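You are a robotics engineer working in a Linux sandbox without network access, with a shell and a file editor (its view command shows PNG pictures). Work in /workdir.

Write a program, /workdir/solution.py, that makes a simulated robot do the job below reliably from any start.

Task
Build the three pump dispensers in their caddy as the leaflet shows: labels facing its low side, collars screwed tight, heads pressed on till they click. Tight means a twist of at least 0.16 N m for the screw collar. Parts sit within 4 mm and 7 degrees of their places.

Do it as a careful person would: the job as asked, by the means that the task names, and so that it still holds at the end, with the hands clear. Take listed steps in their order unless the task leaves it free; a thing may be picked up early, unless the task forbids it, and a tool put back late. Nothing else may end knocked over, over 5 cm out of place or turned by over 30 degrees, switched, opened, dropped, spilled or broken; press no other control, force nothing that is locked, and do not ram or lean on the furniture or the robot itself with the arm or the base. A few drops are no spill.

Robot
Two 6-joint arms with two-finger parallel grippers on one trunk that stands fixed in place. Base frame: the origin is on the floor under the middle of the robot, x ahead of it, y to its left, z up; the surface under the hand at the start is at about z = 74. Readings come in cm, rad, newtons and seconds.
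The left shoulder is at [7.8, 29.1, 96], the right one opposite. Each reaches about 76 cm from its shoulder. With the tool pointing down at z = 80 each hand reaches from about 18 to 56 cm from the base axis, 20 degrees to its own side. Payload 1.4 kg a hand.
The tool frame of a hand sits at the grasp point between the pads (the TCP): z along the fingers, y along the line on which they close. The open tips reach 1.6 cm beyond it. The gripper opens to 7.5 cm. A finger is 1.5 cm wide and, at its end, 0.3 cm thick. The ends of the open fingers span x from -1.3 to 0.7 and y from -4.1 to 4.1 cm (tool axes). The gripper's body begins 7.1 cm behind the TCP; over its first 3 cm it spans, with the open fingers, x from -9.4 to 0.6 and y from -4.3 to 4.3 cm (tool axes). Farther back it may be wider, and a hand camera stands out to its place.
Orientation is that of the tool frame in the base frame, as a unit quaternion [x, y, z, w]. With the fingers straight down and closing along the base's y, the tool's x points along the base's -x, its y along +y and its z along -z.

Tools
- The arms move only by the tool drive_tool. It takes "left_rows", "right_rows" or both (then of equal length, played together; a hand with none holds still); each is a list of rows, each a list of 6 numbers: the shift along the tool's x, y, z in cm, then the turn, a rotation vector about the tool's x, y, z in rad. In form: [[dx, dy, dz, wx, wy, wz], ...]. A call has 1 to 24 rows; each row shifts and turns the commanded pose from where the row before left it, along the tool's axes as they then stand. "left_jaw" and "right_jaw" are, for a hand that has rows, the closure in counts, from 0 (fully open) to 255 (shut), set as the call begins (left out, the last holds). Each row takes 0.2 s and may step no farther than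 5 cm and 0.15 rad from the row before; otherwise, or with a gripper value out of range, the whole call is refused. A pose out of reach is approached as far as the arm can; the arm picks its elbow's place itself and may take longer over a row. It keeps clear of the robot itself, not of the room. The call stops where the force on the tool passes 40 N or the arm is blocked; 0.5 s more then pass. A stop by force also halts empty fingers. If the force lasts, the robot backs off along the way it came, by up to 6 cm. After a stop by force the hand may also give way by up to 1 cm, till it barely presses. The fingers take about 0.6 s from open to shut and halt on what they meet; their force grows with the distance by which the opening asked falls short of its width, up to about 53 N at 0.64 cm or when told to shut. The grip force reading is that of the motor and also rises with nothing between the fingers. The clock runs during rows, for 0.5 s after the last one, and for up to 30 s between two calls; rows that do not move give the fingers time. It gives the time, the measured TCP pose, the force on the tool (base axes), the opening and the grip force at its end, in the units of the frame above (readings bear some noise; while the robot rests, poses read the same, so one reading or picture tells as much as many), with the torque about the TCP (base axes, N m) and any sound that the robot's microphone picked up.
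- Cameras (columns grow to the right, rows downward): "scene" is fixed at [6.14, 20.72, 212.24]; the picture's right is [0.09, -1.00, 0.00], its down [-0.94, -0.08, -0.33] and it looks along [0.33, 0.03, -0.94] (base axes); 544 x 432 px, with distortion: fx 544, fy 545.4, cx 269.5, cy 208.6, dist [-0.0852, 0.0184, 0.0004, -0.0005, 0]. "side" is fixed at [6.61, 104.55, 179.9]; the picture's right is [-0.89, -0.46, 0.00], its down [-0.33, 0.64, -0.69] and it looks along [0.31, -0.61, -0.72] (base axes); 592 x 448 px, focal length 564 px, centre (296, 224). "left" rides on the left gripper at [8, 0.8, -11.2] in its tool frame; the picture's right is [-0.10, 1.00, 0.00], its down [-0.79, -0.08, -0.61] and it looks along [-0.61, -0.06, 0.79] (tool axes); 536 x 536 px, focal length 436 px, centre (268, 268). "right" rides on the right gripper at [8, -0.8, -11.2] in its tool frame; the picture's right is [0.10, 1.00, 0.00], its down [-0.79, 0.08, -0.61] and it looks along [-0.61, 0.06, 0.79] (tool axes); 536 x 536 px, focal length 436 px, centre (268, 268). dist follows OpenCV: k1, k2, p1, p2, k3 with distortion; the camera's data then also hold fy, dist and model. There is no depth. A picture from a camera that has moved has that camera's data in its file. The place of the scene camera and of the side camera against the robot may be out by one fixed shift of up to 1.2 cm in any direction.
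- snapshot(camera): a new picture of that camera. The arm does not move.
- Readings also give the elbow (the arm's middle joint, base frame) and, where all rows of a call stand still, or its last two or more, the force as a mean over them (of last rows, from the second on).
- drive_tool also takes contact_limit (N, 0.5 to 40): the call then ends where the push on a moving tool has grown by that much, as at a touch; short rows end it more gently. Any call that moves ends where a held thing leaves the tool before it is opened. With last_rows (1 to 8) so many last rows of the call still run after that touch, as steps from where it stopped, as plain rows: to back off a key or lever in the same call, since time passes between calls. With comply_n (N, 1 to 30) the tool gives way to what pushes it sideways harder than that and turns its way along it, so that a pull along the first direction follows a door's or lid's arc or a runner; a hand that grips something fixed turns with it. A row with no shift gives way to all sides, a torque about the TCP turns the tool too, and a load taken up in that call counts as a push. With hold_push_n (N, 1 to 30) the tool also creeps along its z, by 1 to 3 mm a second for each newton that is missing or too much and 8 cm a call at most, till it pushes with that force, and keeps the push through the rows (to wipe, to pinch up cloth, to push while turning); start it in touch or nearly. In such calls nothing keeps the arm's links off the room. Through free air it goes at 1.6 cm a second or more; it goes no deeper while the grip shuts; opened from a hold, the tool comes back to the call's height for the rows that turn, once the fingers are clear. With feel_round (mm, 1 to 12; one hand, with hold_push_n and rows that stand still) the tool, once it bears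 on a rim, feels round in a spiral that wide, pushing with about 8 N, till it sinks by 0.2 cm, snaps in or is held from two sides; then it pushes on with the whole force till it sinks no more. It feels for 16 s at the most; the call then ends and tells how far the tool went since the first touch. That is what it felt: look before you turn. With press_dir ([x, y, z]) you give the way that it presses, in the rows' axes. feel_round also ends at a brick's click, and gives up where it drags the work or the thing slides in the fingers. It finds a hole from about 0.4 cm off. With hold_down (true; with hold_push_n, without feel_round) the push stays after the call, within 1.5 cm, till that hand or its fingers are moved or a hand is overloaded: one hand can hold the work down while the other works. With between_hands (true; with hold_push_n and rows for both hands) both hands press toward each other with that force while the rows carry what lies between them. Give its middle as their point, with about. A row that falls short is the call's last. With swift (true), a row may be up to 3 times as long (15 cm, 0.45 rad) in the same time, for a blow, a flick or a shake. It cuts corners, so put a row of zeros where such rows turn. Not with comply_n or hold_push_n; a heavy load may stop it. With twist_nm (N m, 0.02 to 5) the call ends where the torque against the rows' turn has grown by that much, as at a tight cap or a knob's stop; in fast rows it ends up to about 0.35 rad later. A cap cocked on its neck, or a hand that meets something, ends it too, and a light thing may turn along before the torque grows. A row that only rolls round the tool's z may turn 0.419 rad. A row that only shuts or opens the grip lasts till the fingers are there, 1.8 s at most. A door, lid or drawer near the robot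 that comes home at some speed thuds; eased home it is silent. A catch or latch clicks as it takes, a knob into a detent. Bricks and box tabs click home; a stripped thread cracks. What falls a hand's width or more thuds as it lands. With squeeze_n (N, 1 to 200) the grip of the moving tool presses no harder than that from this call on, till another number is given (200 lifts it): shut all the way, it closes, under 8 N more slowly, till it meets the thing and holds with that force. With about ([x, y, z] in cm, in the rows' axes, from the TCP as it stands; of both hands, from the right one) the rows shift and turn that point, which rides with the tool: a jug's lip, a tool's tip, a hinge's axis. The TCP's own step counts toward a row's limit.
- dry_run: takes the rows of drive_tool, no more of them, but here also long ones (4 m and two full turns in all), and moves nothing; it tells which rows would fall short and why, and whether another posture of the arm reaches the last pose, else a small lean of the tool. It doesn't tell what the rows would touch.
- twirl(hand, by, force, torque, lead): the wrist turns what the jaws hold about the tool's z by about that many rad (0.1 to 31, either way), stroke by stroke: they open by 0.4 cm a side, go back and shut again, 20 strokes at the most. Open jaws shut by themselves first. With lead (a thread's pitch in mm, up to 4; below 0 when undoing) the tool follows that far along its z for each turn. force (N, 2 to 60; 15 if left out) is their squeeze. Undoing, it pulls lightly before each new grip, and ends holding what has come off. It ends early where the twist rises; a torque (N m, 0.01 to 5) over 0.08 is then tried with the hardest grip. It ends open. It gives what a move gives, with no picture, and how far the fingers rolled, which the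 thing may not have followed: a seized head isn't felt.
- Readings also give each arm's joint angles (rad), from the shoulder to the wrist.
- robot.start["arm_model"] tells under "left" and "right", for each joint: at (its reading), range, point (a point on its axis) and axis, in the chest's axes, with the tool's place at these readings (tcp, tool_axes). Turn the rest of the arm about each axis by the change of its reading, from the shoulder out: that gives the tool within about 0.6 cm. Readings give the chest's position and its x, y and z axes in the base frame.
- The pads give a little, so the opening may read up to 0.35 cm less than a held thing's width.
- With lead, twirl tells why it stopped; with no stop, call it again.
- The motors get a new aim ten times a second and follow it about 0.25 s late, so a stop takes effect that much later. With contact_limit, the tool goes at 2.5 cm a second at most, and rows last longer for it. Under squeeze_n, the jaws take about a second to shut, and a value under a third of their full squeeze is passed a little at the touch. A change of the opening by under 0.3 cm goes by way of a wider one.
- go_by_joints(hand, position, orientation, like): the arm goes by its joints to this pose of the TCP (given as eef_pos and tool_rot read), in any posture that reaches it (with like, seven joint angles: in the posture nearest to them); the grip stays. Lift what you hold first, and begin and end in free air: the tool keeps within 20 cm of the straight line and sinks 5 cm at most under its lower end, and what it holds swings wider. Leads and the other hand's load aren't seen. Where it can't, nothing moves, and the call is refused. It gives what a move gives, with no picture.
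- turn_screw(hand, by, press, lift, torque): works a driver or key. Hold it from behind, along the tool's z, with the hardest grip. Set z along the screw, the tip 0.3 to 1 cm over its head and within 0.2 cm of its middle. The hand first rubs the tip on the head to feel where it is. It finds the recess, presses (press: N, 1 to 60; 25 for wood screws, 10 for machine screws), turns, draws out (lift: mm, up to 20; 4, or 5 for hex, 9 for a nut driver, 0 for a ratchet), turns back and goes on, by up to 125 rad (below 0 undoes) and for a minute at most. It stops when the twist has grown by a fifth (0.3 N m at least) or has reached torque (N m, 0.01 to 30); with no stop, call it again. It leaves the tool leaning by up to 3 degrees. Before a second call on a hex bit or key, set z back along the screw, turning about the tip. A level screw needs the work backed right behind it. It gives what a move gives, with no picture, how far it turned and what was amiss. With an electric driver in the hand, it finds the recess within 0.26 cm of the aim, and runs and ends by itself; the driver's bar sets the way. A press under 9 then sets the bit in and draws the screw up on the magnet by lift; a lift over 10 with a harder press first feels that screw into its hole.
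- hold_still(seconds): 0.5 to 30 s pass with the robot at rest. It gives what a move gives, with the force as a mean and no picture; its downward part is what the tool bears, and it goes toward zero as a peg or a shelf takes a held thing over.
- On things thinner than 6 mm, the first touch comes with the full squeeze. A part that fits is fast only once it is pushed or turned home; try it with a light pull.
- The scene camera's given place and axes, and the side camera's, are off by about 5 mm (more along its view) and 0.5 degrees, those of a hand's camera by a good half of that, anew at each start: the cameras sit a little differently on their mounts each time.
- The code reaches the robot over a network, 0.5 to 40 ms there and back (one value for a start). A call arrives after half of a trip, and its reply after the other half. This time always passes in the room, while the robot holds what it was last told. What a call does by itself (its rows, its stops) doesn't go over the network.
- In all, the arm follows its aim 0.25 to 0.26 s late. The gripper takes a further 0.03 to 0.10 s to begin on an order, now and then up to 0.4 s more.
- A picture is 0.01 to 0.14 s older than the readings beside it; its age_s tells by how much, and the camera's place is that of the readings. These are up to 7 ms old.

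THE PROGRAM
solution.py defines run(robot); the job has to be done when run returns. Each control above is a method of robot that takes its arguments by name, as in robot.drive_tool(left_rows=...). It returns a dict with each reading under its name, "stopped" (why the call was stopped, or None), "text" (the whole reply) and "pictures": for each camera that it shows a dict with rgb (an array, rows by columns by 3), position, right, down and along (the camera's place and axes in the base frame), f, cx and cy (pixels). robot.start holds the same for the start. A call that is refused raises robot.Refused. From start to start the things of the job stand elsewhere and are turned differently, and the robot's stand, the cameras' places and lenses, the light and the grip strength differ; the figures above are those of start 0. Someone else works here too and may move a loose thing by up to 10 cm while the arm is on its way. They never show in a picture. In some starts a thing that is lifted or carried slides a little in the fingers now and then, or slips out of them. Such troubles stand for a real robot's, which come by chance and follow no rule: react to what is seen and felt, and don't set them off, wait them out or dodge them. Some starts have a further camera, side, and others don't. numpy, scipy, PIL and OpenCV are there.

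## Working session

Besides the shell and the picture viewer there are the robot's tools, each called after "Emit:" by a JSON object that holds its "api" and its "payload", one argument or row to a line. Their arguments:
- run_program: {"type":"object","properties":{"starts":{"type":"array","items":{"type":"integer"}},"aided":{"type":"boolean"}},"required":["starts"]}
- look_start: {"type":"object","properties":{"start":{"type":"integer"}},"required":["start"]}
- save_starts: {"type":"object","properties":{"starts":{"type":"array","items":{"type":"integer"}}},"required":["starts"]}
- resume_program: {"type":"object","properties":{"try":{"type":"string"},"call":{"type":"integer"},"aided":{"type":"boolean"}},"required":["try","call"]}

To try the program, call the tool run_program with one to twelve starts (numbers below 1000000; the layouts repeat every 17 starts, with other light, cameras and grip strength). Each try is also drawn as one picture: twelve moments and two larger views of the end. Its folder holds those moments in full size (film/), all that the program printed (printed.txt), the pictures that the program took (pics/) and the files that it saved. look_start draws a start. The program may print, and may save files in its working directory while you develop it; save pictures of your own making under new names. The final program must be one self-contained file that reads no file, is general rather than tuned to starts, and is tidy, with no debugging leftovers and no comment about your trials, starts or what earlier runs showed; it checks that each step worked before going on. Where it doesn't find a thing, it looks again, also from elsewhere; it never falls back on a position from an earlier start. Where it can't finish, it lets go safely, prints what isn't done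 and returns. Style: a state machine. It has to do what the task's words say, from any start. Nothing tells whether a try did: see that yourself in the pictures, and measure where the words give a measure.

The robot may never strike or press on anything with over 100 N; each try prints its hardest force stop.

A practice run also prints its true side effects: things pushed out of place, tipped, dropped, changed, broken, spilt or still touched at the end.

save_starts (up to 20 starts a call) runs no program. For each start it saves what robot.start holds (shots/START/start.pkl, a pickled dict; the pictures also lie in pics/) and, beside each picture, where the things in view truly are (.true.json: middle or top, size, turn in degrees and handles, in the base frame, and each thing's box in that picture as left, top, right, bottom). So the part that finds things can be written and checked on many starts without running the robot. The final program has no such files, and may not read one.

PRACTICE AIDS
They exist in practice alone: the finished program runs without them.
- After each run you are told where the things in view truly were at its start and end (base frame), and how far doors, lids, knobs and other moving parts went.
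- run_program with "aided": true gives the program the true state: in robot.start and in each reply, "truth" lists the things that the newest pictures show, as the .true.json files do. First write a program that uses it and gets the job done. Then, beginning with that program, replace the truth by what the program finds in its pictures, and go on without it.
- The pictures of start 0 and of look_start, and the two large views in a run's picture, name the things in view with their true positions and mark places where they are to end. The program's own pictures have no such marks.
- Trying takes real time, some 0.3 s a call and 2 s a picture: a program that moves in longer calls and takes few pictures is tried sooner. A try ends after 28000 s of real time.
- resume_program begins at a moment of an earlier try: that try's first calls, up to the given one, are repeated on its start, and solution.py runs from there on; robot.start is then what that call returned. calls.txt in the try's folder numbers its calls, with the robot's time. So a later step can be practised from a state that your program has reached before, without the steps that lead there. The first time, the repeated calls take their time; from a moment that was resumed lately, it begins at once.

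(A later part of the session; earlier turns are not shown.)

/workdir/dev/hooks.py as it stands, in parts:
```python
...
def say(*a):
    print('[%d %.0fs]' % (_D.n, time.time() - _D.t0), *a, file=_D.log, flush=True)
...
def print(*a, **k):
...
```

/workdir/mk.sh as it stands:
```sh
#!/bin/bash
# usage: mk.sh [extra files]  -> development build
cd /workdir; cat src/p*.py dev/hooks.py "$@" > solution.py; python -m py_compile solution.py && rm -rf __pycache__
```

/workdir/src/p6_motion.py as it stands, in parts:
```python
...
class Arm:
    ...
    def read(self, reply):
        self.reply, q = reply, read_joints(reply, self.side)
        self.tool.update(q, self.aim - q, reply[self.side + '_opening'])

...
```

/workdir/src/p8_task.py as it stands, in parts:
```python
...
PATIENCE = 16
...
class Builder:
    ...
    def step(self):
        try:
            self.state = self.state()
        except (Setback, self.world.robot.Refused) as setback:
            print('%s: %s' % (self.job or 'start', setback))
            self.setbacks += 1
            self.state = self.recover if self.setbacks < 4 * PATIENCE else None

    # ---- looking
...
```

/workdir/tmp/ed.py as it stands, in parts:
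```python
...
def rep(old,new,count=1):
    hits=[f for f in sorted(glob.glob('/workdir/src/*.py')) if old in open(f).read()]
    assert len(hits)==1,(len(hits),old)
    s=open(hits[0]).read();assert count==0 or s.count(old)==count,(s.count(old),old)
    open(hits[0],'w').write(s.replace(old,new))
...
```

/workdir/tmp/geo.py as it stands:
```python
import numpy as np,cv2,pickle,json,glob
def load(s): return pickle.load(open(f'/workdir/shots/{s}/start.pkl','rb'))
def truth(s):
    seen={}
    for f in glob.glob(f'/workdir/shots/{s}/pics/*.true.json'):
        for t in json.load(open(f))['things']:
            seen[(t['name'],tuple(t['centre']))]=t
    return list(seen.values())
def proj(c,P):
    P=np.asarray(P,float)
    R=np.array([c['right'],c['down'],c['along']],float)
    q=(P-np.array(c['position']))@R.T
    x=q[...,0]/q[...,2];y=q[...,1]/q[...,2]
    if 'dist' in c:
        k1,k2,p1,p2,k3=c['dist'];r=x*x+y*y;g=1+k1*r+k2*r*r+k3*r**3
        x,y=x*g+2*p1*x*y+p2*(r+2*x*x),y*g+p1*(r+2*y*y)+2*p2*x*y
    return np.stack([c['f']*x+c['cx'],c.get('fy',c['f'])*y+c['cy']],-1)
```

```bash
cd /workdir && cat src/p7*.py dev/hooks.py
```

```text
# ------------------------------------------------------------------------------------- plans

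class Part(NamedTuple):
    """How a kind of part is held and fitted. Heights are along its own axis."""
    floor: float    # the fingertips stay above this height
    width: float    # width between the fingers
    squeeze: float
    seat: float     # height of its place above the bottom of the bottle
    entry: float    # height above its place at which it may first touch
    snug: float     # height above its place from which it has hardly any play
    push: float


PARTS = {
    **{colour: Part(10.55, 2.42, 45, 0., 3.2, 0., 0) for colour in COLOURS},
    'seal': Part(.68, 2.42, 40, 11.4, .8, .8, 0),
    'pump': Part(.45, 1.49, 45, 12.65, 11.2, 3.2, 3),
    'collar': Part(.5, 3.18, 35, 11.6, 5.05, 1.25, 3),
    'head': Part(.45, 2.4, 45, 15.4, 1.3, 1.3, 30),
}
HEADINGS, TILTS = np.meshgrid(np.radians(np.arange(0, 360, 10)), np.radians(np.arange(-180, 180, 5)),
                              indexing='ij')
WIDE, NARROW, HOVER = 2.4, 1.6, 2.5
REST = np.array([-2.1, -.05, 1.4, 1.3, 1.57, 0])


class Place(NamedTuple):
    """Where a part is to be put: a pose on the caddy or a bottle, or on the table (no anchor)."""
    anchor: Thing
    local: np.ndarray
    entry: float

    @property
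    def T(self):
        return self.anchor.T @ self.local if self.anchor else self.local


class Plan(NamedTuple):
    """One carry or drag of a part. grip is the pose of the tool in the frame of the part."""
    cost: float
    arm: Arm = None
    part: Thing = None
    grip: np.ndarray = None
    place: Place = None


def cheapest(plans):
    return min([Plan(math.inf), *plans], key=lambda plan: plan.cost)


def grips(kind, headings, tilts):
    """Poses of the tool in the frame of a part."""
    R = tool_axes(headings, tilts)
    tip = .55 * abs(np.cos(tilts)) + .56 * abs(np.sin(tilts))
    height = np.where(abs(tilts) < 2.2, PARTS[kind].floor + tip, SHAPES[kind].height - .45 - tip)
    return pose(R, np.multiply.outer(height, UP) - R @ PAD)


def raised(T, height):
    return shift(height * UP) @ T


def withdrawn(T):
    """The pose from which the hand comes to a grip, and to which it leaves."""
    return raised(T, 1.5) @ shift((0, 0, -4))


def lift_of(part):
    """The rise that frees a part from where it rests."""
    return PARTS[part.kind].entry + 1.3 if isinstance(part.parent, Thing) else HOVER


def awkwardness(room, poses, opening, allowed=True):
    """Cost of each column of tool poses: infinite if one of them is out of reach or not free."""
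    hand = hand_balls(opening)
    hand[:, 3] -= ramp(hand[:, 2], -4, -1)
    cost = np.where(allowed & (poses[0][..., 2, 2] < .2), 0., np.inf)
    for T in poses:
        rows = np.isfinite(cost)
        q = room.tool.joints_for(T[rows])
        gaps = room.clearance(q, hand)
        cramped = ramp(np.minimum(q - LOWEST, HIGHEST - q), .35, 0)
        here = (cramped ** 2).sum(1) + ramp(q[:, 2], .9, .3) + ramp(gaps, 2.5, .8) ** 2
        cost[rows] = np.where((gaps > .8) & within_limits(q, .06), np.maximum(cost[rows], here), np.inf)
    return cost


def grip_costs(arm, part, T, lift, spare, ignore, allowed=True):
    """Cost of each heading and tilt for a part at T, with room to come, go and lift it."""
    T = T @ grips(part.kind, HEADINGS, TILTS)
    slant, beside = abs(T[..., 2, 1]), abs(np.sin(HEADINGS)) if part.kind == 'head' else 1.
    cost = awkwardness(Room(arm, ignore, False), [T, withdrawn(T), raised(T, lift)],
                       PARTS[part.kind].width + spare, allowed & (slant < .5) & (beside > .6))
    return cost + 3 * slant + (1 - beside) / 2


def pick_costs(arm, part):
    """Cost of each grip on a part where it is. One that is in a hand keeps the grip it has."""
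    if not isinstance(part.parent, Tool):
        misgiving = part.failures * arm.random.uniform(1, 3, HEADINGS.shape)
        return grip_costs(arm, part, part.T, lift_of(part), WIDE, []) + misgiving
    likeness = np.einsum('htij,ji->ht', tool_axes(HEADINGS, TILTS), part.local()[:3, :3])
    return np.where((likeness == likeness.max()) & (part.parent is arm.tool), 0., np.inf)


def place_costs(arm, part, place, allowed=True):
    """Cost of each grip for putting a part in a place."""
    cost = grip_costs(arm, part, place.T, place.entry + HOVER, NARROW, [part], allowed)
    return cost + 3 * (TILTS - .1) ** 2 if place.anchor else cost


def best_carry(arm, part, picks, place, places):
    """The cheapest grip that serves at the start and at the place, in any turn that looks alike."""
    count = len(HEADINGS)
    turns = [0] if part.kind == 'head' else [0, count // 2] if part.kind in COLOURS else range(count)
    costs = np.array([picks + np.roll(places, -k, 0) for k in turns])
    k, *grip = np.unravel_index(costs.argmin(), costs.shape)
    return Plan(costs.min(), arm, part, grips(part.kind, HEADINGS[tuple(grip)], TILTS[tuple(grip)]),
                place._replace(local=place.local @ standing((0, 0, 0), HEADINGS[turns[k], 0])))


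def table_spots(world, step, border):
    """A grid of points on the table, up to a border round all places where something has stood."""
    known = np.array(world.footprints + [(35, -10), (35, 40), (45, 10)] * (border > 0))
    x, y = grid(np.arange(-20, 90, step), np.arange(-100, 110, step))
    planes = ConvexHull(known).equations
    spots = np.c_[x, y, 0 * x + TABLE][(np.c_[x, y, 0 * x + 1] @ planes.T).max(1) < border]
    return spots[np.min([norm(spots - base_of(sign), axis=1) for sign in SIDES.values()], 0) < 84]


def room_round(world, points, ignore):
    """Distance from points to the nearest thing."""
    return np.min([piece.distance(apply(inverse(thing.T), points))
                   for thing in [*world.things, world.trunk] if thing.located and thing is not ignore
                   for piece in thing.shape.blocks], 0)


def relay_places(world, part, goal):
    """Poses on free spots of the table where a part can wait for a better grip."""
    spots, shape = table_spots(world, 2., 0), part.shape
    free = room_round(world, spots + 1.5 * UP, part) - shape.radius
    reach = np.array([norm((spots - base_of(sign))[:, :2], axis=1) for sign in SIDES.values()])
    detour = norm(spots - part.p, axis=1) + norm(spots - goal.T[:3, 3], axis=1)
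    merit = np.minimum(free, 9) - abs(reach - 38).min(0) / 4 - detour / 25 - 1e3 * (free < 2.5)
    chosen = []
    for shared in (0, 1) * 3:
        k = (merit - shared * reach.max(0) / 2).argmax()
        chosen += [spots[k]] * bool(merit[k] > -500)
        merit = merit - 1e3 * (norm(spots - spots[k], axis=1) < 9)
    lying = part.kind == 'pump' or part.T[2, 2] < -.5
    falls = [fall for fall in shape.falls if fall[2, 2] > -.5] if lying else [EYE]
    yaws = np.arange(0, 2 * math.pi if lying or shape.period else .1, math.pi / 6)
    return [Place(None, shape.resting(spot, yaw, fall), .5)
            for spot in chosen for fall in falls for yaw in yaws]


def plan_relay(arms, part, picks, goal, places):
    """Puts a part down so that it can be fitted from there, or else so that it leans less."""
    plans = []
    for place in relay_places(arms[0].world, part, goal):
        carry = cheapest(best_carry(arm, part, picks[arm], place,
                                    place_costs(arm, part, place, np.isfinite(picks[arm]).any(0)))
                         for arm in arms if np.isfinite(picks[arm]).any())
        if carry.arm:
            onward = cheapest(
                best_carry(arm, part, grip_costs(arm, part, place.T, HOVER, WIDE, [part],
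                                                 np.isfinite(places[arm]).any(0)), goal, places[arm])
                for arm in arms if np.isfinite(places[arm]).any()).cost
            if place.T[2, 2] > part.T[2, 2] + .3 or isinstance(part.parent, Tool):
                onward = min(onward, 20)
            plans.append(carry._replace(cost=carry.cost + onward + 3))
    return cheapest(plans)


def plan_drag(arm, part):
    """Draws a part that no hand can grip to where one can, with the shut fingertips on its top."""
    room, world, base = Room(arm, [part], False), arm.world, base_of(arm.tool.sign)
    top = apply(part.T, part.shape.middle * (1, 0, 1))
    top[2] = apply(part.T, part.shape.points)[:, 2].max()
    turns, tilts, rolls = grid(*(np.radians(np.arange(*a)) for a in ((-40, 41, 5), (2, 70, 4),
                                                                     (-140, 141, 10))))
    R = tool_axes(math.atan2(*(top - base)[1::-1]) + turns, tilts, rolls)
    start = pose(R, top - R @ FINGERTIP)
    first = awkwardness(room, [start, raised(start, 2), withdrawn(start)], 0) + 2 * tilts
    start, first = start[np.isfinite(first)], first[np.isfinite(first)]
    plans = []
    for length, way in itertools.product((5, 9, 13) if len(start) else (), np.arange(0, 6.2, .4)):
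        move = length * np.array([math.cos(way), math.sin(way), 0])
        track = top * (1, 1, 0) + (TABLE + 1) * UP + np.linspace(.3, 1, 8)[:, None] * move
        if room_round(world, track, part).min() < part.shape.radius + .8:
            continue
        place = Place(None, shift(move) @ part.T, 0.)
        onward = min(grip_costs(a, part, place.T, HOVER, WIDE, [part]).min() for a in (arm, arm.other))
        costs = first + awkwardness(room, [shift(share * move) @ start for share in (1, .66, .33)], 0)
        plans.append(Plan(costs.min() + onward + length / 10, arm, part,
                          inverse(part.T) @ start[costs.argmin()], place))
    return cheapest(plans)


class Strokes(NamedTuple):
    """The tilt of the hand that screws a collar, and the headings between which it can turn."""
    cost: float
    arm: Arm
    tilt: float
    first: float
    last: float


def plan_strokes(arm, collar):
    """The longest free sweep of a hand round a collar, clockwise from its first heading."""
    T = standing(collar.p) @ grips('collar', HEADINGS, TILTS)
    costs = awkwardness(Room(arm, [collar], False), [T, raised(T, -.6)], PARTS['collar'].width + NARROW,
                        abs(TILTS) < 1.3)
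    leaves = np.isfinite(awkwardness(Room(arm, [collar], False), [withdrawn(T)],
                                     PARTS['collar'].width + NARROW, np.isfinite(costs)))
    best, total, step = Strokes(math.inf, arm, 0., 0., 0.), np.where(leaves, costs, np.inf), HEADINGS[1, 0]
    for count in range(1, 16):
        total = total + np.roll(np.where(leaves, costs, np.inf), count, 0)
        here = total / (count + 1) + 3 * (TILTS - .2) ** 2 + 4 / (count * step)
        k = np.unravel_index(here.argmin(), here.shape)
        if here[k] < best.cost:
            best = Strokes(here[k], arm, TILTS[k], HEADINGS[k], HEADINGS[k] - count * step)
    return best


def viewpoints(arm, target, distance, near):
    """Free postures from which the arm's camera shows a point, with their costs."""
    tool, camera = arm.tool, arm.world.cameras[arm.side].local()
    outward = math.atan2(*(target - base_of(tool.sign))[1::-1])
    turns, tilts, ranges = grid(np.arange(-1.8, 1.9, .3), np.arange(-.7, 1.2, .2),
                                distance * np.array([1, 1.25, 1.6, 2.1]))
    R = tool_axes(outward + turns, tilts)
    rays = R @ camera[:3, :3] @ [0, -.24, .97]
    eyes = target - ranges[:, None] * rays
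    q = tool.joints_for(pose(R, eyes - R @ camera[:3, 3]))
    cost = (ranges / distance + 2 * ramp(rays[:, 2], -.75, -.2)
            + norm((q - tool.q if near is None else 4 * (q - near)) * LEVERS, axis=1) / 150)
    free = Room(arm, other_arm=False).clearance(q, arm.balls()) > min(3 + 2 * tool.doubt(), FAR - .1)
    free &= (rays[:, 2] < -.15) & within_limits(q, .12)
    return q[free], rays[free], cost[free]


def best_view(arm, points, distance, thing=None, near=None):
    """Cost and posture of the arm's best view of some points, unlike earlier views of that thing."""
    world, best, target = arm.world, (np.inf, None), points.mean(0)
    camera = world.cameras[arm.side]
    bodies = [b for b in world.bodies(camera) if not isinstance(b.root(), Tool)]
    postures, rays, costs = viewpoints(arm, target, distance, near)
    costs = costs + 2 * bool(arm.load)
    for eye in thing.viewpoints if thing else ():
        costs = costs + 2 * ramp(rays @ (target - eye) / norm(target - eye), .8, 1)
    if thing and thing.ambiguous:
        costs = costs + ramp(rays[:, 2], -.85, -.97)
    for k in np.argsort(costs)[:60]:
        if costs[k] > best[0]:
            break
        view = arm.view_from(postures[k])
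        scenery = Scenery(view, bodies, [(np.zeros((1, 3)), np.zeros(1))], world.belief.x)
        best = min(best, (costs[k] + 5 * scenery.hides(points, None, thing).mean(), postures[k]),
                   key=lambda offer: offer[0])
    return best




# ================================================================ development hooks
import os, pickle, time, traceback, sys, gzip
np.set_printoptions(precision=2, suppress=True, linewidth=200)
_KIND = {'neck seal': 'seal', 'screw collar': 'collar', 'pump head': 'head', 'caddy': 'caddy', 'pump': 'pump', **{c + ' bottle': c for c in COLOURS}}
class _D: log = None; n = 0; looks = 0; truth = None; t = 0; replies = []; t0 = time.time(); builder = None; overlays = True; prints = 0; depth = 0; events = None
def say(*a):
    print('[%d %.0fs]' % (_D.n, time.time() - _D.t0), *a, file=_D.log, flush=True)
class Proxy:
    def __init__(s, robot): s.robot = robot; s.start = robot.start; s.Refused = robot.Refused
    def __getstate__(s): return dict(start=s.start)
    def __getattr__(s, name):
        if name.startswith('__') or name == 'robot': raise AttributeError(name)
        def call(**k):
            r = getattr(s.robot, name)(**k); _D.n += 1
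            _D.truth = r.get('truth', _D.truth)
            pics = {c: {**p, 'rgb': cv2.imencode('.png', p['rgb'])[1]} for c, p in (r.get('pictures') or {}).items()}
            pickle.dump((name, k, {**r, 'pictures': pics}), _D.rec); _D.rec.flush()
            if name != 'snapshot':
                odd = [l for l in r['text'].split('\n') if not l.startswith(('left', 'right', 't:', 'chest', 'truth', 'stops so far', 'heard: none'))]
                if odd or r['stopped']: say('TEXT', r['stopped'], odd)
            return r
        return call
def true_parts():
    out = []
    for t in _D.truth or []:
        if t['name'] in _KIND: out.append((_KIND[t['name']], np.array(t['centre'], float), t.get('yaw', 0), t.get('tilt', 0)))
    return out
_MID = {'seal': (0, 0, .64), 'pump': (0, 0, -3.6), 'caddy': (0, 0, 3.1), 'collar': (0, 0, 1.1), 'head': (0, -1.55, 1.1)}
def versus(t):
    c = apply(t.T, _MID.get(t.kind, (0, 0, 6.1))); o = [a for a in true_parts() if a[0] == t.kind]
    if not o: return '%s %s' % (t.kind, c)
    k, p, yaw, tilt = min(o, key=lambda a: norm(a[1] - c))
    return '%s true %s yaw %s tilt %s err %s dyaw %.1f lean %.1f' % (t.kind, p, yaw, tilt, c - p, math.degrees(wrap(yaw_of(t.T) - math.radians(yaw), t.shape.period or 1e-9)), math.degrees(lean_of(t.T)))
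def overlay(world, name, pic):
    kept = dict(world.table_colours); st = Study(world, name, pic); world.table_colours = kept; im = pic['rgb'][:, :, ::-1].copy(); v = st.view
    for s in st.sight([t for t in world.things if t.located]):
        u = v.project(apply(s.thing.T, s.points)); e, c = st.photo.edges(s.thing.shape.colour, u, s.normals, 2.5)
        for a, ee, cc in zip(np.round(u).astype(int), e, c):
            if 0 <= a[1] < im.shape[0] and 0 <= a[0] < im.shape[1]: im[a[1], a[0]] = (0, 255, 0) if cc > .3 and abs(ee) < 1.5 else (0, 0, 255)
    return im
_look = World.look
def look(self, name, picture=None, *a, **k):
    picture = picture or self.robot.snapshot(camera=name)['pictures'][name]
    t0 = time.process_time(); st = _look(self, name, picture, *a, **k); q = st.qualities
    say('look', name, '%.1fs' % (time.process_time() - t0), ' '.join('%s%.2f' % (t.kind[:3], v) for t, v in q.items() if name in SIDES or v < .5), *['MISS ' + t.kind for t in st.missing], *['v%s%.1f' % (t.kind[:3], t.votes) for t in q if t.kind in AMBIGUITIES and t.votes < 4 and name in SIDES])
    b = _D.builder
    if b and b.plan and b.plan.part and _D.truth and name in SIDES and b.job and b.state.__name__ not in ('choose', 'search'):
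        say('     ', versus(b.plan.part), 'Q%.2f/%.2f' % (q.get(b.plan.part, -1), st.shares.get(b.plan.part, -1)), held(b.plan.part))
        if b.plan.place.anchor and b.state.__name__ not in ('approach', 'grasp'): say('     ', versus(b.plan.place.anchor))
    if _D.overlays:
        im = overlay(self, name, picture); cv2.putText(im, '%d %s' % (_D.n, b.state.__name__ if b else ''), (4, 16), 0, .55, (255, 0, 255), 2)
        cv2.imwrite('o%04d_%s.jpg' % (_D.n, name), im, [cv2.IMWRITE_JPEG_QUALITY, 92])
    return st
def held(t):
    if not isinstance(t.parent, Tool): return ''
    e = t.belief.x[t.cells]; return 'inhand %s %s' % (e[:3], np.degrees(e[3:]).round(1))
World.look = look
_stand = World.stand
def stand(self, thing, T):
    was = thing.p if thing.located else None; _stand(self, thing, T)
    if _D.n > 0: say('  STAND from', was, versus(thing))
World.stand = stand
_print = print
def print(*a, **k):
    if 'file' not in k:
        say('PRINT', *a); a = ('[%d]' % _D.n, *a)
        b = _D.builder
        if b and b.plan and b.plan.part and _D.truth: say('     ', versus(b.plan.part))
        _D.prints += 1
        if not str(a[1]).startswith(('Not done', 'All three', 'Trace')): return
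        a = (str(a)[:150], 'setbacks', _D.prints - 1)
    _print(*a, **k)
_settle = Arm.settle
def settle(self, goal, point, slack, *a, **k):
    n = _D.n; e = _settle(self, goal, point, slack, *a, **k)
    say('  settle %d calls err %.2f' % (_D.n - n, e), apply(self.tool.T, point) - apply(goal, point)); return e
Arm.settle = settle
_jaws = Arm.jaws
def jaws(self, *a, **k):
    r = _jaws(self, *a, **k); say('  jaws', a, self.tool.opening, self.reply[self.side + '_grip_force']); return r
Arm.jaws = jaws
def status(arm, tag=''):
    r = arm.reply; b = _D.builder
    say('  st', tag, 'F', r.get(arm.side + '_mean force', r[arm.side + '_force']), 'M', r[arm.side + '_moment'], 'lag', np.round(1e3 * (arm.aim - arm.tool.q)).astype(int), 'open', arm.tool.opening, 'off %.2f %.2f' % b.offset() if b.plan and b.plan.part else '', 'turned %.2f' % b.job.turned if b.job and b.job.turned else '')
_work = Arm.work
def work(self, path, *a, **k):
    r = _work(self, path, *a, **k); status(self); return r
Arm.work = work
def checkpoint(b):
    with gzip.open('c%04d_%s.pkl' % (_D.n, b.state.__name__), 'wb', 1) as f:
        start = b.world.robot.start
        b.world.robot.start = {**start, 'pictures': {c: {**p, 'rgb': np.zeros_like(p['rgb'])} for c, p in start['pictures'].items()}}
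        pickle.dump(b, f); b.world.robot.start = start
class _U(pickle.Unpickler):
    def find_class(s, m, n): return globals()[n] if n in globals() and not m.startswith(('numpy', 'builtins', 'scipy')) else super().find_class(m, n)
def restore(path, robot):
    b = _U(gzip.open(path)).load(); b.world.robot.robot = robot; b.world.robot.Refused = robot.Refused
    _D.n = int(os.path.basename(path)[1:5]); return b
def _register():
    import types
    if __name__ not in sys.modules or getattr(sys.modules[__name__], 'Builder', None) is not Builder:
        m = types.ModuleType(__name__); m.__dict__.update(globals()); sys.modules[__name__] = m
def traced(b):
    name = b.state.__name__
    if name == 'screw': return
    if name in ('choose', 'approach', 'align', 'recover', 'take_collar', 'thread', 'enter', 'press', 'drag', 'square', 'verify'):
        try: checkpoint(b)
        except Exception as e: say('no checkpoint', repr(e))
    say('==', name, b.job or '', *((b.plan.arm.side, 'cost %.2f tilt %.0f' % (b.plan.cost, math.degrees(math.atan2(math.hypot(*b.plan.grip[:2, 2]), -b.plan.grip[2, 2])) * np.sign(-b.plan.grip[2, 0] or 1)), b.plan.part.p, '' if b.plan.place.anchor else 'RELAY %s' % b.plan.place.T[:3, 3]) if name == 'approach' else ()), (b.strokes.arm.side, np.round(b.strokes[2:], 2)) if name == 'square' else '')
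def _ident(t): return None if t is None else t.side if isinstance(t, Tool) else _D.builder.world.things.index(t)
def _record(cls, name, make):
    f = getattr(cls, name)
    def g(self, *a, **k):
        if _D.depth == 0 and (_D.builder or name == 'update'):
            pickle.dump((_D.n, _D.builder.state.__name__ if _D.builder else 'init', name, *make(self, *a, **k)), _D.events); _D.events.flush()
        _D.depth += 1
        try: return f(self, *a, **k)
        finally: _D.depth -= 1
    setattr(cls, name, g)
_record(Tool, 'update', lambda s, q, lag, o: (s.side, q, lag, o))
_record(World, 'look', lambda s, name, picture=None, seek=False: (name, picture is not None, seek))
_record(World, 'lose', lambda s, t: (_ident(t),))
_record(World, 'take', lambda s, t, tool, grip: (_ident(t), tool.side, grip))
_record(Thing, 'loosen', lambda s, d: (_ident(s), d))
_record(Thing, 'attach', lambda s, p, d: (_ident(s), _ident(p), d))
_record(Thing, 'put', lambda s, p, T, d: (_ident(s), _ident(p), T, d, s.T, None))
RESUME = None
LIMIT = 14
def stop_at(b): return b.setbacks >= LIMIT or _D.n > 950
def resumed(b): pass
def run(robot):
    _register(); _D.log = open('log.txt', 'w'); _D.rec = open('rec.pkl', 'wb'); _D.events = open('events.pkl', 'wb'); _D.truth = robot.start.get('truth'); _D.t0 = time.time()
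    pickle.dump(dict(robot.start), _D.rec)
    try:
        b = _D.builder = restore(RESUME, robot) if RESUME else Builder(Proxy(robot))
        resumed(b)
        while b.state and not stop_at(b):
            traced(b)
            b.step()
        b.report()
    except Exception:
        say(traceback.format_exc()); print(traceback.format_exc()[-400:])
    try: checkpoint(b)
    except Exception: pass
    say('END cpu %.0f' % time.process_time())
```

```bash
cd /workdir && export OMP_NUM_THREADS=1 OPENBLAS_NUM_THREADS=1 && cat tmp/t_plan.py && cat tmp/lib.py && (time timeout 500 python tmp/t_plan.py 0 2 2>&1 | tail -50)
```

```text
from lib import *
from geo import load,truth
def world_from_truth(s):
    st=load(s);b=S.Builder(types.SimpleNamespace(start=st));w=b.world
    for n in ('scene','side'):
        if n in st['pictures']: w.look(n,st['pictures'][n],seek=True)
    for t in w.things:
        if t.kind not in('rack','leaflet','pump'):t.located=False
    pumps=[p for k,p,yaw in true_poses(truth(s)) if k=='pump']
    if len(pumps)==3:
        for t in w.all('pump'):t.located=False
        w.stand(w.one('rack'),S.standing((*np.mean(pumps,0)[:2],74),np.pi/2))
    for k,p,yaw in true_poses(truth(s)):
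        if k=='pump':continue
        t=next((t for t in w.all(k) if not t.located),None)
        if t:t.put(None,S.standing((p[0],p[1],74),yaw),S.ON_TABLE*.1);w.footprints.append(p[:2])
    return b
def tilt(g): return math.degrees(math.atan2(-g[2,0],-g[2,2]))
if __name__=='__main__':
  for s in map(int,sys.argv[1:]):
    b=world_from_truth(s);w=b.world;o=[];t0=time.time()
    for job in b.jobs:
        b.job=job;txt=job.kind[:2]
        for _ in range(4):
            parts=b.loose_parts()
            if not parts:txt+=' none';break
            p=b.best_plan(parts)
            if not p.arm:txt+=' FAIL %s'%parts[0].p;break
            txt+=' %s%s%.1f/%.0f'%('' if p.place.anchor else 'drag' if p.place.entry==0 else 'relay',p.arm.side[0].upper(),p.cost,tilt(p.grip))
            p.part.put(p.place.anchor,p.place.local,S.ON_TABLE*.1)
            if p.place.anchor:
                p.part.fitted=True
                if job.kind=='collar':
                    k=min((S.plan_strokes(a,p.part) for a in b.arms),key=lambda k:k.cost);txt+=' [%s %.0f %.1f]'%(k.arm.side[0],np.degrees(k.tilt),k.first-k.last)
                break
        o.append(txt)
    print(s,'%.0fs'%(time.time()-t0),' | '.join(o),flush=True)
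import sys,glob,types,pickle,json,cv2,numpy as np,math,time
sys.path[:0]=['/workdir/tmp']
np.set_printoptions(precision=2,suppress=True,linewidth=200)
def module():
    src=''.join(open(f).read() for f in sorted(glob.glob('/workdir/src/p*.py')))
    open('/workdir/tmp/sol_mod.py','w').write(src)
    import sol_mod;return sol_mod
S=module()
KIND={'neck seal':'seal','screw collar':'collar','pump head':'head','caddy':'caddy','pump':'pump',**{c+' bottle':c for c in('green','brown','blue')}}
def true_poses(T):
    out=[]
    for t in T:
        if t['name'] not in KIND: continue
        k=KIND[t['name']];yaw=math.radians(t['yaw']);sh=S.SHAPES[k];p=np.array(t['centre'],float)-S.turn(2,yaw)@(0,-1.55 if k=='head' else 0,0)
        p[2]-={'seal':.64,'pump':-3.6,'caddy':3.1,'collar':1.1,'head':1.1}.get(k,6.1);out.append((k,p,yaw))
    return out
def compare(world,T):
    o=[];TP=true_poses(T)
    for t in world.things:
        if t.kind in('rack','leaflet'):
            o.append('%s %s'%(t.kind,'%.0f,%.0f,%.0f'%(*t.p[:2],math.degrees(S.yaw_of(t.T))) if t.located else '--'));continue
        if not t.located:o.append(t.kind+' --');continue
        k,p,yaw=min([a for a in TP if a[0]==t.kind],key=lambda a:np.linalg.norm(a[1]-t.p))
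        o.append('%s%s %.1f%s'%(t.kind[:4],'?'*int(t.doubted),np.linalg.norm(p-t.p),'/%.0f'%math.degrees(S.wrap(S.yaw_of(t.T)-yaw,t.shape.period)) if t.shape.period else ''))
    return ' | '.join(o)
def overlay(world,name,pic,k=1.5):
    st=S.Study(world,name,pic);im=cv2.resize(pic['rgb'][:,:,::-1].copy(),None,fx=k,fy=k,interpolation=cv2.INTER_CUBIC);v=st.view
    tool=st.camera.parent
    for s in st.sight([t for t in world.things if t.located]+(list(tool.fingers.values()) if tool else [])):
        u=v.project(S.apply(s.thing.T,s.points));e,c=st.photo.edges(s.thing.shape.colour,u,s.normals,2.5)
        for a,ee,cc in zip(u,e,c): cv2.circle(im,tuple(np.round((a+.5)*k-.5).astype(int).tolist()),1,(0,255,0) if cc>.3 and abs(ee)<1.2 else (0,0,255),-1 if k>1.6 else 0)
    return im
0 12s gr L0.7/10 | br L0.7/10 | bl L0.7/10 | se L0.5/10 | se L0.6/5 | se L1.1/25 | pu L1.5/35 | pu L1.9/45 | pu L2.3/50 | co L0.5/10 [l 10 2.6] | co L0.6/10 [l 10 2.6] | co dragR4.3/41 relayR4.8/45 L0.5/15 [l 10 2.6] | he L0.6/20 | he L2.1/45 | he L1.8/-10
2 27s gr L0.7/15 | br L0.8/20 | bl L1.1/30 | se L0.6/15 | se L0.6/15 | se L0.8/25 | pu L2.7/55 | pu R2.3/50 | pu R1.6/40 | co L0.6/15 [l 15 2.6] | co L0.7/25 [l 25 2.3] | co FAIL [59.4  1.4 74. ] | he L0.5/20 | he L0.9/30 | he relayL4.6/40 L1.0/30
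real	0m54.172s
user	0m53.419s
sys	0m0.621s
```

```bash
cd /workdir && cat tmp/ed.py && python - <<'E'
import sys; sys.path.insert(0,'tmp')
from ed import *
rep('src/p8_task.py','''        except (Setback, self.world.robot.Refused) as setback:
            print('%s: %s' % (self.job or 'start', setback))
            self.setbacks += 1
            self.state = self.recover if self.setbacks < 4 * PATIENCE else None
''','''        except (Setback, self.world.robot.Refused, ValueError, ArithmeticError) as setback:
            print('%s: %s' % (self.job or 'start', setback))
            self.setbacks += 1
            if self.setbacks == 4 * PATIENCE:
                for job in self.jobs:
                    job.attempts = 2 * PATIENCE
            self.state = self.recover if self.setbacks < 5 * PATIENCE else None
''')
rep('dev/hooks.py','''        say('PRINT', *a); a''','''        if sys.exc_info()[0] not in (None, Setback): say(traceback.format_exc())
        say('PRINT', *a); a''')
E
./mk.sh
```

```text
import glob
def rep(old,new,count=1):
    hits=[f for f in sorted(glob.glob('/workdir/src/*.py')) if old in open(f).read()]
    assert len(hits)==1,(len(hits),old)
    s=open(hits[0]).read();assert count==0 or s.count(old)==count,(s.count(old),old)
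    open(hits[0],'w').write(s.replace(old,new))
def between(a,b,new):
    hits=[f for f in sorted(glob.glob('/workdir/src/*.py')) if a in open(f).read()]
    assert len(hits)==1,(len(hits),a)
    s=open(hits[0]).read();assert s.count(a)==1,(s.count(a),a);i=s.index(a);j=len(s) if b is None else s.index(b,i+len(a))
    open(hits[0],'w').write(s[:i]+new+s[j:])
Traceback (most recent call last):
  File "<stdin>", line 3, in <module>
  File "/workdir/tmp/ed.py", line 4, in rep
    assert len(hits)==1,(len(hits),old)
           ^^^^^^^^^^^^
AssertionError: (0, 'src/p8_task.py')
```

```bash
cd /workdir && python - <<'E'
import sys; sys.path.insert(0,'tmp')
from ed import *
rep('''        except (Setback, self.world.robot.Refused) as setback:
            print('%s: %s' % (self.job or 'start', setback))
            self.setbacks += 1
            self.state = self.recover if self.setbacks < 4 * PATIENCE else None
''','''        except (Setback, self.world.robot.Refused, ValueError, ArithmeticError) as setback:
            print('%s: %s' % (self.job or 'start', setback))
            self.setbacks += 1
            if self.setbacks == 4 * PATIENCE:
                for job in self.jobs:
                    job.attempts = 2 * PATIENCE
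            self.state = self.recover if self.setbacks < 5 * PATIENCE else None
''')
s=open('dev/hooks.py').read()
s=s.replace('''        say('PRINT', *a); a''','''        if sys.exc_info()[0] not in (None, Setback): say(traceback.format_exc())
        say('PRINT', *a); a''')
open('dev/hooks.py','w').write(s)
E
./mk.sh
```

```text
(no output)
```

Emit:
{"api": "run_program", "payload": {
  "starts": [0,7,8,13,1,3],
  "aided": true
}}

```text
start 0: the program ran to its end; ended at 1380 s after 915 calls; force stops 0; side effects: pd collar1 is still touched; picture: runs/014_start0/film.png
truly, at the start (base frame, cm): caddy middle [48.7, 34.2, 77.1], turned -79.0 degrees; green bottle middle [30.2, 61.0, 80.1], turned 173.0 degrees; neck seal middle [46.3, 18.4, 74.6], turned 168.0 degrees; pump middle [55.0, 3.0, 82.4], turned -90.0 degrees; brown bottle middle [34.9, 36.6, 80.1], turned 158.0 degrees; neck seal middle [27.3, 41.0, 74.6], turned 30.0 degrees; pump middle [55.0, -3.0, 82.4], turned -90.0 degrees; blue bottle middle [38.8, 54.4, 80.1], turned -159.0 degrees; neck seal middle [60.2, 37.8, 74.6], turned -15.0 degrees; pump middle [55.0, -9.0, 82.4], turned -90.0 degrees; screw collar middle [46.7, 7.9, 75.1], turned 164.0 degrees; pump head middle [47.1, -0.3, 75.1], turned -174.0 degrees; screw collar middle [73.3, -4.6, 75.1], turned 174.0 degrees; pump head middle [30.4, -3.0, 75.1], turned 32.0 degrees; screw collar middle [41.0, -4.7, 75.1], turned -4.0 degrees; pump head middle [34.7, -14.9, 75.1], turned 149.0 degrees
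truly, at the end (base frame, cm): caddy middle [48.6, 34.2, 77.1], turned -79.0 degrees; green bottle middle [47.2, 42.0, 81.3], turned 101.0 degrees; pump middle [47.2, 42.0, 84.3], turned -8.0 degrees; brown bottle middle [48.7, 34.1, 81.3], turned -79.0 degrees; pump middle [48.7, 34.1, 84.3], turned -61.0 degrees; blue bottle middle [50.2, 26.6, 81.3], turned 101.0 degrees; neck seal middle [50.3, 26.7, 87.3], turned 2.0 degrees; pump middle [50.3, 26.7, 84.3], turned -88.0 degrees; screw collar middle [48.7, 34.1, 87.3], turned 151.0 degrees; pump head middle [47.1, -0.3, 75.1], turned -174.0 degrees; screw collar middle [50.5, 27.1, 89.2], turned 67.0 degrees; pump head middle [30.4, -3.0, 75.1], turned 32.0 degrees; screw collar middle [47.2, 42.0, 87.3], turned 28.0 degrees; pump head middle [34.7, -14.9, 75.1], turned 149.0 degrees; leaflet middle [78.4, 26.9, 87.3], turned -86.0 degrees
('[915]', 'Not done: collar of the blue bottle, head of the green bottle, head of the brown bottle, head of the blue bottle.') setbacks 14

start 7: the program ran to its end; ended at 689 s after 366 calls; force stops 0; side effects: none; picture: runs/014_start7/film.png
truly, at the start (base frame, cm): caddy middle [38.8, 32.6, 77.1], turned 178.0 degrees; green bottle middle [62.6, 51.0, 80.1], turned -173.0 degrees; neck seal middle [40.6, 66.0, 74.6], turned 50.0 degrees; pump middle [50.0, 3.0, 82.4], turned -90.0 degrees; brown bottle middle [30.1, 42.5, 80.1], turned 106.0 degrees; neck seal middle [40.1, 11.7, 74.6], turned 155.0 degrees; pump middle [50.0, -3.0, 82.4], turned -90.0 degrees; blue bottle middle [38.2, 47.9, 80.1], turned -166.0 degrees; neck seal middle [28.8, 56.6, 74.6], turned 102.0 degrees; pump middle [50.0, -9.0, 82.4], turned -90.0 degrees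; screw collar middle [36.5, 23.0, 75.1], turned 36.0 degrees; pump head middle [36.5, 16.7, 75.1], turned -79.0 degrees; screw collar middle [33.2, -13.1, 75.1], turned 53.0 degrees; pump head middle [29.1, 20.0, 75.1], turned 14.0 degrees; screw collar middle [23.1, -10.4, 75.1], turned 113.0 degrees; pump head middle [61.2, -2.3, 75.1], turned 19.0 degrees
truly, at the end (base frame, cm): caddy middle [38.8, 32.6, 77.1], turned 178.0 degrees; green bottle middle [46.7, 32.2, 81.3], turned 178.0 degrees; neck seal middle [40.6, 66.0, 74.6], turned 50.0 degrees; pump middle [50.0, 3.0, 82.4], turned -90.0 degrees; brown bottle middle [38.9, 32.7, 81.3], turned -1.0 degrees; neck seal middle [40.1, 11.7, 74.6], turned 155.0 degrees; pump middle [50.0, -3.0, 82.4], turned -90.0 degrees; blue bottle middle [30.9, 33.0, 81.3], turned 178.0 degrees; neck seal middle [28.8, 56.6, 74.6], turned 102.0 degrees; pump middle [50.0, -9.0, 82.4], turned -90.0 degrees; screw collar middle [36.5, 23.0, 75.1], turned 36.0 degrees; pump head middle [36.5, 16.7, 75.1], turned -79.0 degrees; screw collar middle [33.2, -13.1, 75.1], turned 53.0 degrees; pump head middle [29.1, 20.0, 75.1], turned 14.0 degrees; screw collar middle [23.1, -10.4, 75.1], turned 113.0 degrees; pump head middle [61.2, -2.3, 75.1], turned 19.0 degrees
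('[366]', 'Not done: blue bottle, seal of the green bottle, seal of the brown bottle, seal of the blue bottle, pump of the green bottle, pump of the b setbacks 14

start 8: the program ran to its end; ended at 587 s after 466 calls; force stops 0; side effects: pd seal0 is still touched; picture: runs/014_start8/film.png
truly, at the start (base frame, cm): caddy middle [59.7, 35.4, 77.1], turned -45.0 degrees; green bottle middle [34.4, 53.4, 80.1], turned 160.0 degrees; neck seal middle [52.0, 20.5, 74.6], turned -43.0 degrees; pump middle [60.0, -7.0, 82.4], turned -90.0 degrees; brown bottle middle [39.8, 44.3, 80.1], turned 86.0 degrees; neck seal middle [46.0, 19.2, 74.6], turned -108.0 degrees; pump middle [60.0, -13.0, 82.4], turned -90.0 degrees; blue bottle middle [34.9, 26.6, 80.1], turned -36.0 degrees; neck seal middle [35.1, 16.4, 74.6], turned 64.0 degrees; pump middle [60.0, -19.0, 82.4], turned -90.0 degrees; screw collar middle [51.9, 13.5, 75.1], turned 174.0 degrees; pump head middle [47.9, 3.3, 75.1], turned 11.0 degrees; screw collar middle [34.4, -21.9, 75.1], turned 54.0 degrees; pump head middle [49.3, -25.8, 75.1], turned -127.0 degrees; screw collar middle [41.0, -8.6, 75.1], turned -71.0 degrees; pump head middle [35.4, 7.1, 75.1], turned 106.0 degrees
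truly, at the end (base frame, cm): caddy middle [59.7, 35.4, 77.1], turned -45.0 degrees; green bottle middle [54.1, 41.1, 81.3], turned 136.0 degrees; neck seal middle [65.2, 29.9, 87.9], turned 6.0 degrees; pump middle [60.0, -7.0, 82.4], turned -90.0 degrees; brown bottle middle [59.5, 35.4, 81.3], turned 133.0 degrees; neck seal middle [59.6, 35.5, 87.2], turned -93.0 degrees; pump middle [60.0, -13.0, 82.4], turned -90.0 degrees; blue bottle middle [65.2, 29.8, 81.3], turned -44.0 degrees; neck seal middle [54.2, 41.0, 87.2], turned 89.0 degrees; pump middle [60.0, -19.0, 82.4], turned -90.0 degrees; screw collar middle [51.9, 13.5, 75.1], turned 174.0 degrees; pump head middle [47.9, 3.3, 75.1], turned 11.0 degrees; screw collar middle [34.4, -21.9, 75.1], turned 54.0 degrees; pump head middle [49.3, -25.8, 75.1], turned -127.0 degrees; screw collar middle [41.0, -8.6, 75.1], turned -71.0 degrees; pump head middle [35.4, 7.1, 75.1], turned 106.0 degrees
('[466]', 'Not done: seal of the blue bottle, pump of the green bottle, pump of the brown bottle, pump of the blue bottle, collar of the green bottle, setbacks 14

start 13: the program ran to its end; ended at 1386 s after 951 calls; force stops 0; side effects: none; picture: runs/014_start13/film.png
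truly, at the start (base frame, cm): caddy middle [25.8, 52.1, 77.1], turned -43.0 degrees; green bottle middle [27.9, 69.2, 80.1], turned -34.0 degrees; neck seal middle [19.6, 70.5, 74.6], turned -99.0 degrees; pump middle [50.9, 41.0, 82.4], turned -45.0 degrees; brown bottle middle [6.8, 66.1, 80.1], turned -17.0 degrees; neck seal middle [-2.6, 62.6, 74.6], turned 20.0 degrees; pump middle [55.2, 36.8, 82.4], turned -45.0 degrees; blue bottle middle [8.7, 76.0, 80.1], turned 48.0 degrees; neck seal middle [23.5, 32.4, 74.6], turned 45.0 degrees; pump middle [59.4, 32.5, 82.4], turned -45.0 degrees; screw collar middle [41.6, 45.7, 75.1], turned -102.0 degrees; pump head middle [26.6, 26.1, 75.1], turned 86.0 degrees; screw collar middle [44.0, 30.8, 75.1], turned 154.0 degrees; pump head middle [32.4, 57.5, 75.1], turned 15.0 degrees; screw collar middle [47.9, 20.5, 75.1], turned -141.0 degrees; pump head middle [20.8, 41.3, 75.1], turned -97.0 degrees
truly, at the end (base frame, cm): caddy middle [25.7, 52.0, 77.1], turned -44.0 degrees; green bottle middle [20.1, 57.5, 81.3], turned -42.0 degrees; pump middle [20.1, 57.5, 84.3], turned 27.0 degrees; brown bottle middle [25.8, 52.1, 81.3], turned -44.0 degrees; pump middle [25.8, 52.1, 84.3], turned 63.0 degrees; blue bottle middle [31.5, 46.6, 81.3], turned -44.0 degrees; pump middle [31.6, 46.6, 84.3], turned 43.0 degrees; screw collar middle [31.5, 46.6, 87.3], turned 120.0 degrees; pump head middle [26.6, 26.1, 75.1], turned 86.0 degrees; screw collar middle [20.1, 57.5, 87.3], turned -129.0 degrees; pump head middle [19.0, 56.4, 91.8], turned -43.0 degrees; screw collar middle [25.8, 52.1, 87.3], turned -50.0 degrees; pump head middle [24.7, 51.0, 91.9], turned -42.0 degrees; leaflet middle [49.8, 75.8, 87.3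], turned -43.0 degrees
('[951]', 'Not done: head of the brown bottle, head of the blue bottle.') setbacks 10

start 1: the program ran to its end; ended at 1437 s after 929 calls; force stops 0; side effects: none; picture: runs/014_start1/film.png
truly, at the start (base frame, cm): caddy middle [37.5, 29.2, 77.1], turned 178.0 degrees; green bottle middle [42.6, 60.2, 80.1], turned -75.0 degrees; neck seal middle [36.3, 40.5, 74.6], turned 134.0 degrees; pump middle [50.0, -7.0, 82.4], turned -90.0 degrees; brown bottle middle [56.4, 35.5, 80.1], turned 94.0 degrees; neck seal middle [33.5, 12.7, 74.6], turned 144.0 degrees; pump middle [50.0, -13.0, 82.4], turned -90.0 degrees; blue bottle middle [44.4, 45.3, 80.1], turned 42.0 degrees; neck seal middle [24.5, 7.9, 74.6], turned 170.0 degrees; pump middle [50.0, -19.0, 82.4], turned -90.0 degrees; screw collar middle [56.4, 17.3, 75.1], turned 77.0 degrees; pump head middle [43.7, 2.5, 75.1], turned 123.0 degrees; screw collar middle [25.2, -6.1, 75.1], turned 161.0 degrees; pump head middle [25.3, -17.8, 75.1], turned -175.0 degrees; screw collar middle [40.5, 11.4, 75.1], turned -94.0 degrees; pump head middle [39.8, -19.6, 75.1], turned 78.0 degrees
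truly, at the end (base frame, cm): caddy middle [37.5, 29.2, 77.1], turned 178.0 degrees; green bottle middle [45.3, 28.9, 81.3], turned 176.0 degrees; pump middle [45.4, 28.9, 84.3], turned -94.0 degrees; brown bottle middle [37.4, 29.2, 81.3], turned -1.0 degrees; pump middle [37.3, 29.2, 84.3], turned -74.0 degrees; blue bottle middle [29.6, 29.7, 81.3], turned -1.0 degrees; pump middle [29.6, 29.6, 84.3], turned -14.0 degrees; screw collar middle [29.6, 29.7, 87.3], turned -4.0 degrees; pump head middle [45.4, 30.4, 91.8], turned 177.0 degrees; screw collar middle [45.3, 28.9, 87.3], turned -163.0 degrees; pump head middle [37.4, 30.8, 91.8], turned 178.0 degrees; screw collar middle [37.4, 29.2, 87.3], turned -138.0 degrees; pump head middle [29.7, 31.2, 91.7], turned 177.0 degrees
('[929]', 'All three dispensers are built.') setbacks 5

start 3: the program ran to its end; ended at 1482 s after 957 calls; force stops 0; side effects: pd head2 is still touched; picture: runs/014_start3/film.png
truly, at the start (base frame, cm): caddy middle [50.9, 15.8, 77.1], turned 80.0 degrees; green bottle middle [47.0, 50.6, 80.1], turned -33.0 degrees; neck seal middle [42.0, 31.1, 74.6], turned -104.0 degrees; pump middle [55.0, -12.0, 82.4], turned -90.0 degrees; brown bottle middle [36.8, 40.7, 80.1], turned 117.0 degrees; neck seal middle [56.7, 34.0, 74.6], turned 98.0 degrees; pump middle [55.0, -18.0, 82.4], turned -90.0 degrees; blue bottle middle [66.1, 47.5, 80.1], turned 113.0 degrees; neck seal middle [29.2, -3.7, 74.6], turned -63.0 degrees; pump middle [55.0, -24.0, 82.4], turned -90.0 degrees; screw collar middle [60.9, 14.9, 75.1], turned 97.0 degrees; pump head middle [33.1, -21.0, 75.1], turned 98.0 degrees; screw collar middle [46.4, -1.2, 75.1], turned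 -37.0 degrees; pump head middle [41.4, -13.5, 75.1], turned -146.0 degrees; screw collar middle [36.0, -39.2, 75.1], turned -133.0 degrees; pump head middle [32.4, 16.6, 75.1], turned -57.0 degrees
truly, at the end (base frame, cm): caddy middle [50.8, 15.8, 77.1], turned 79.0 degrees; green bottle middle [49.4, 8.0, 81.3], turned -103.0 degrees; pump middle [50.9, 15.7, 84.3], turned -75.0 degrees; brown bottle middle [50.9, 15.8, 81.3], turned 77.0 degrees; pump middle [52.2, 23.6, 84.3], turned -41.0 degrees; blue bottle middle [52.2, 23.6, 81.3], turned 79.0 degrees; pump middle [49.4, 8.0, 84.3], turned -116.0 degrees; screw collar middle [50.9, 15.8, 87.3], turned 121.0 degrees; pump head middle [33.1, -21.0, 75.1], turned 98.0 degrees; screw collar middle [49.4, 8.0, 87.3], turned -53.0 degrees; pump head middle [41.4, -13.5, 75.1], turned -146.0 degrees; screw collar middle [52.2, 23.6, 87.3], turned -35.0 degrees; pump head middle [32.4, 16.6, 77.7], turned -57.0 degrees; leaflet middle [78.6, 19.1, 87.3], turned -99.0 degrees
('[957]', 'Not done: head of the green bottle, head of the brown bottle, head of the blue bottle.') setbacks 13
```

```bash
cd /workdir && for s in 0 7 8 13 1 3; do echo "--- $s"; grep -h "PRINT\|Trace\|Error" runs/014_start$s/log.txt | cut -c1-130; tail -1 runs/014_start$s/log.txt; done
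```

```text
--- 0
[373 917s] PRINT collar of the green bottle: it caught on the rim
[390 959s] PRINT collar of the green bottle: it caught on the rim
[529 1402s] PRINT collar of the brown bottle: it caught on the rim
[551 1469s] PRINT collar of the brown bottle: it caught on the rim
[569 1515s] PRINT collar of the brown bottle: it caught on the rim
[593 1566s] PRINT collar of the brown bottle: it caught on the rim
[614 1612s] PRINT collar of the brown bottle: it caught on the rim
[649 1700s] PRINT collar of the brown bottle: it caught on the rim
[773 2125s] PRINT collar of the blue bottle: a pose is out of reach of the right arm
[775 2128s] PRINT collar of the blue bottle: a pose is out of reach of the right arm
[829 2289s] PRINT collar of the blue bottle: the collar is no longer where it was
[866 2402s] PRINT collar of the blue bottle: it caught on the rim
[892 2508s] PRINT collar of the blue bottle: it caught on the rim
[915 2601s] PRINT collar of the blue bottle: it caught on the rim
[915 2601s] PRINT Not done: collar of the blue bottle, head of the green bottle, head of the brown bottle, head of the blue bottle
[915 2601s] END cpu 252
--- 7
[126 307s] PRINT blue bottle: it caught on the rim
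[151 369s] PRINT blue bottle: it caught on the rim
[180 436s] PRINT blue bottle: it caught on the rim
[204 497s] PRINT blue bottle: it caught on the rim
[231 572s] PRINT blue bottle: it caught on the rim
[233 577s] PRINT blue bottle: the blue slipped out of the left hand
[247 626s] PRINT blue bottle: got no clear view of the blue
[260 672s] PRINT blue bottle: got no clear view of the blue
[280 731s] PRINT blue bottle: got no clear view of the blue
[294 781s] PRINT blue bottle: got no clear view of the blue
[313 844s] PRINT blue bottle: got no clear view of the blue
[330 890s] PRINT blue bottle: got no clear view of the blue
[347 942s] PRINT blue bottle: got no clear view of the blue
[366 999s] PRINT blue bottle: got no clear view of the blue
[366 999s] PRINT Not done: blue bottle, seal of the green bottle, seal of the brown bottle, seal of the blue bottle, pump of the g
[366 999s] END cpu 158
--- 8
[161 357s] PRINT seal of the green bottle: it caught on the rim
[209 446s] PRINT seal of the brown bottle: it caught on the rim
[226 476s] PRINT seal of the brown bottle: it caught on the rim
[237 498s] PRINT seal of the brown bottle: it caught on the rim
[253 530s] PRINT seal of the brown bottle: it caught on the rim
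[273 572s] PRINT seal of the brown bottle: it caught on the rim
[315 668s] PRINT seal of the brown bottle: it caught on the rim
[329 696s] PRINT seal of the brown bottle: it caught on the rim
[344 724s] PRINT seal of the brown bottle: it caught on the rim
[389 818s] PRINT seal of the blue bottle: it caught on the rim
[409 855s] PRINT seal of the blue bottle: it caught on the rim
[427 886s] PRINT seal of the blue bottle: it caught on the rim
[446 921s] PRINT seal of the blue bottle: it caught on the rim
[466 955s] PRINT seal of the blue bottle: it caught on the rim
[466 955s] PRINT Not done: seal of the blue bottle, pump of the green bottle, pump of the brown bottle, pump of the blue bottle, c
[466 955s] END cpu 87
--- 13
[189 442s] PRINT seal of the brown bottle: it caught on the rim
[204 474s] PRINT seal of the brown bottle: it caught on the rim
[218 507s] PRINT seal of the brown bottle: it caught on the rim
[236 548s] PRINT seal of the brown bottle: it caught on the rim
[256 595s] PRINT seal of the brown bottle: it caught on the rim
[292 689s] PRINT seal of the brown bottle: it caught on the rim
[310 728s] PRINT seal of the brown bottle: it caught on the rim
[328 769s] PRINT seal of the brown bottle: it caught on the rim
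[376 875s] PRINT seal of the blue bottle: it caught on the rim
[395 910s] PRINT seal of the blue bottle: it caught on the rim
[951 2657s] PRINT Not done: head of the brown bottle, head of the blue bottle.
[951 2657s] END cpu 224
--- 1
[167 422s] PRINT seal of the green bottle: it caught on the rim
[184 458s] PRINT seal of the green bottle: it caught on the rim
[383 974s] PRINT pump of the blue bottle: it missed its way in
[399 1021s] PRINT pump of the blue bottle: it missed its way in
[472 1188s] PRINT collar of the green bottle: it caught on the rim
[929 2792s] PRINT All three dispensers are built.
[929 2792s] END cpu 226
--- 3
[160 390s] PRINT seal of the green bottle: it caught on the rim
[171 413s] PRINT seal of the green bottle: it caught on the rim
[253 596s] PRINT seal of the blue bottle: it caught on the rim
[269 635s] PRINT seal of the blue bottle: it caught on the rim
[282 666s] PRINT seal of the blue bottle: it caught on the rim
[425 1070s] PRINT pump of the blue bottle: it caught on the rim
[437 1112s] PRINT pump of the blue bottle: it missed its way in
[448 1146s] PRINT pump of the blue bottle: it missed its way in
[461 1183s] PRINT pump of the blue bottle: it missed its way in
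[472 1217s] PRINT pump of the blue bottle: it missed its way in
[476 1238s] PRINT pump of the blue bottle: the pump slipped out of the left hand
[557 1449s] PRINT collar of the green bottle: it caught on the rim
[688 1840s] PRINT collar of the brown bottle: it caught on the rim
[957 2830s] PRINT Not done: head of the green bottle, head of the brown bottle, head of the blue bottle.
[957 2830s] END cpu 240
```

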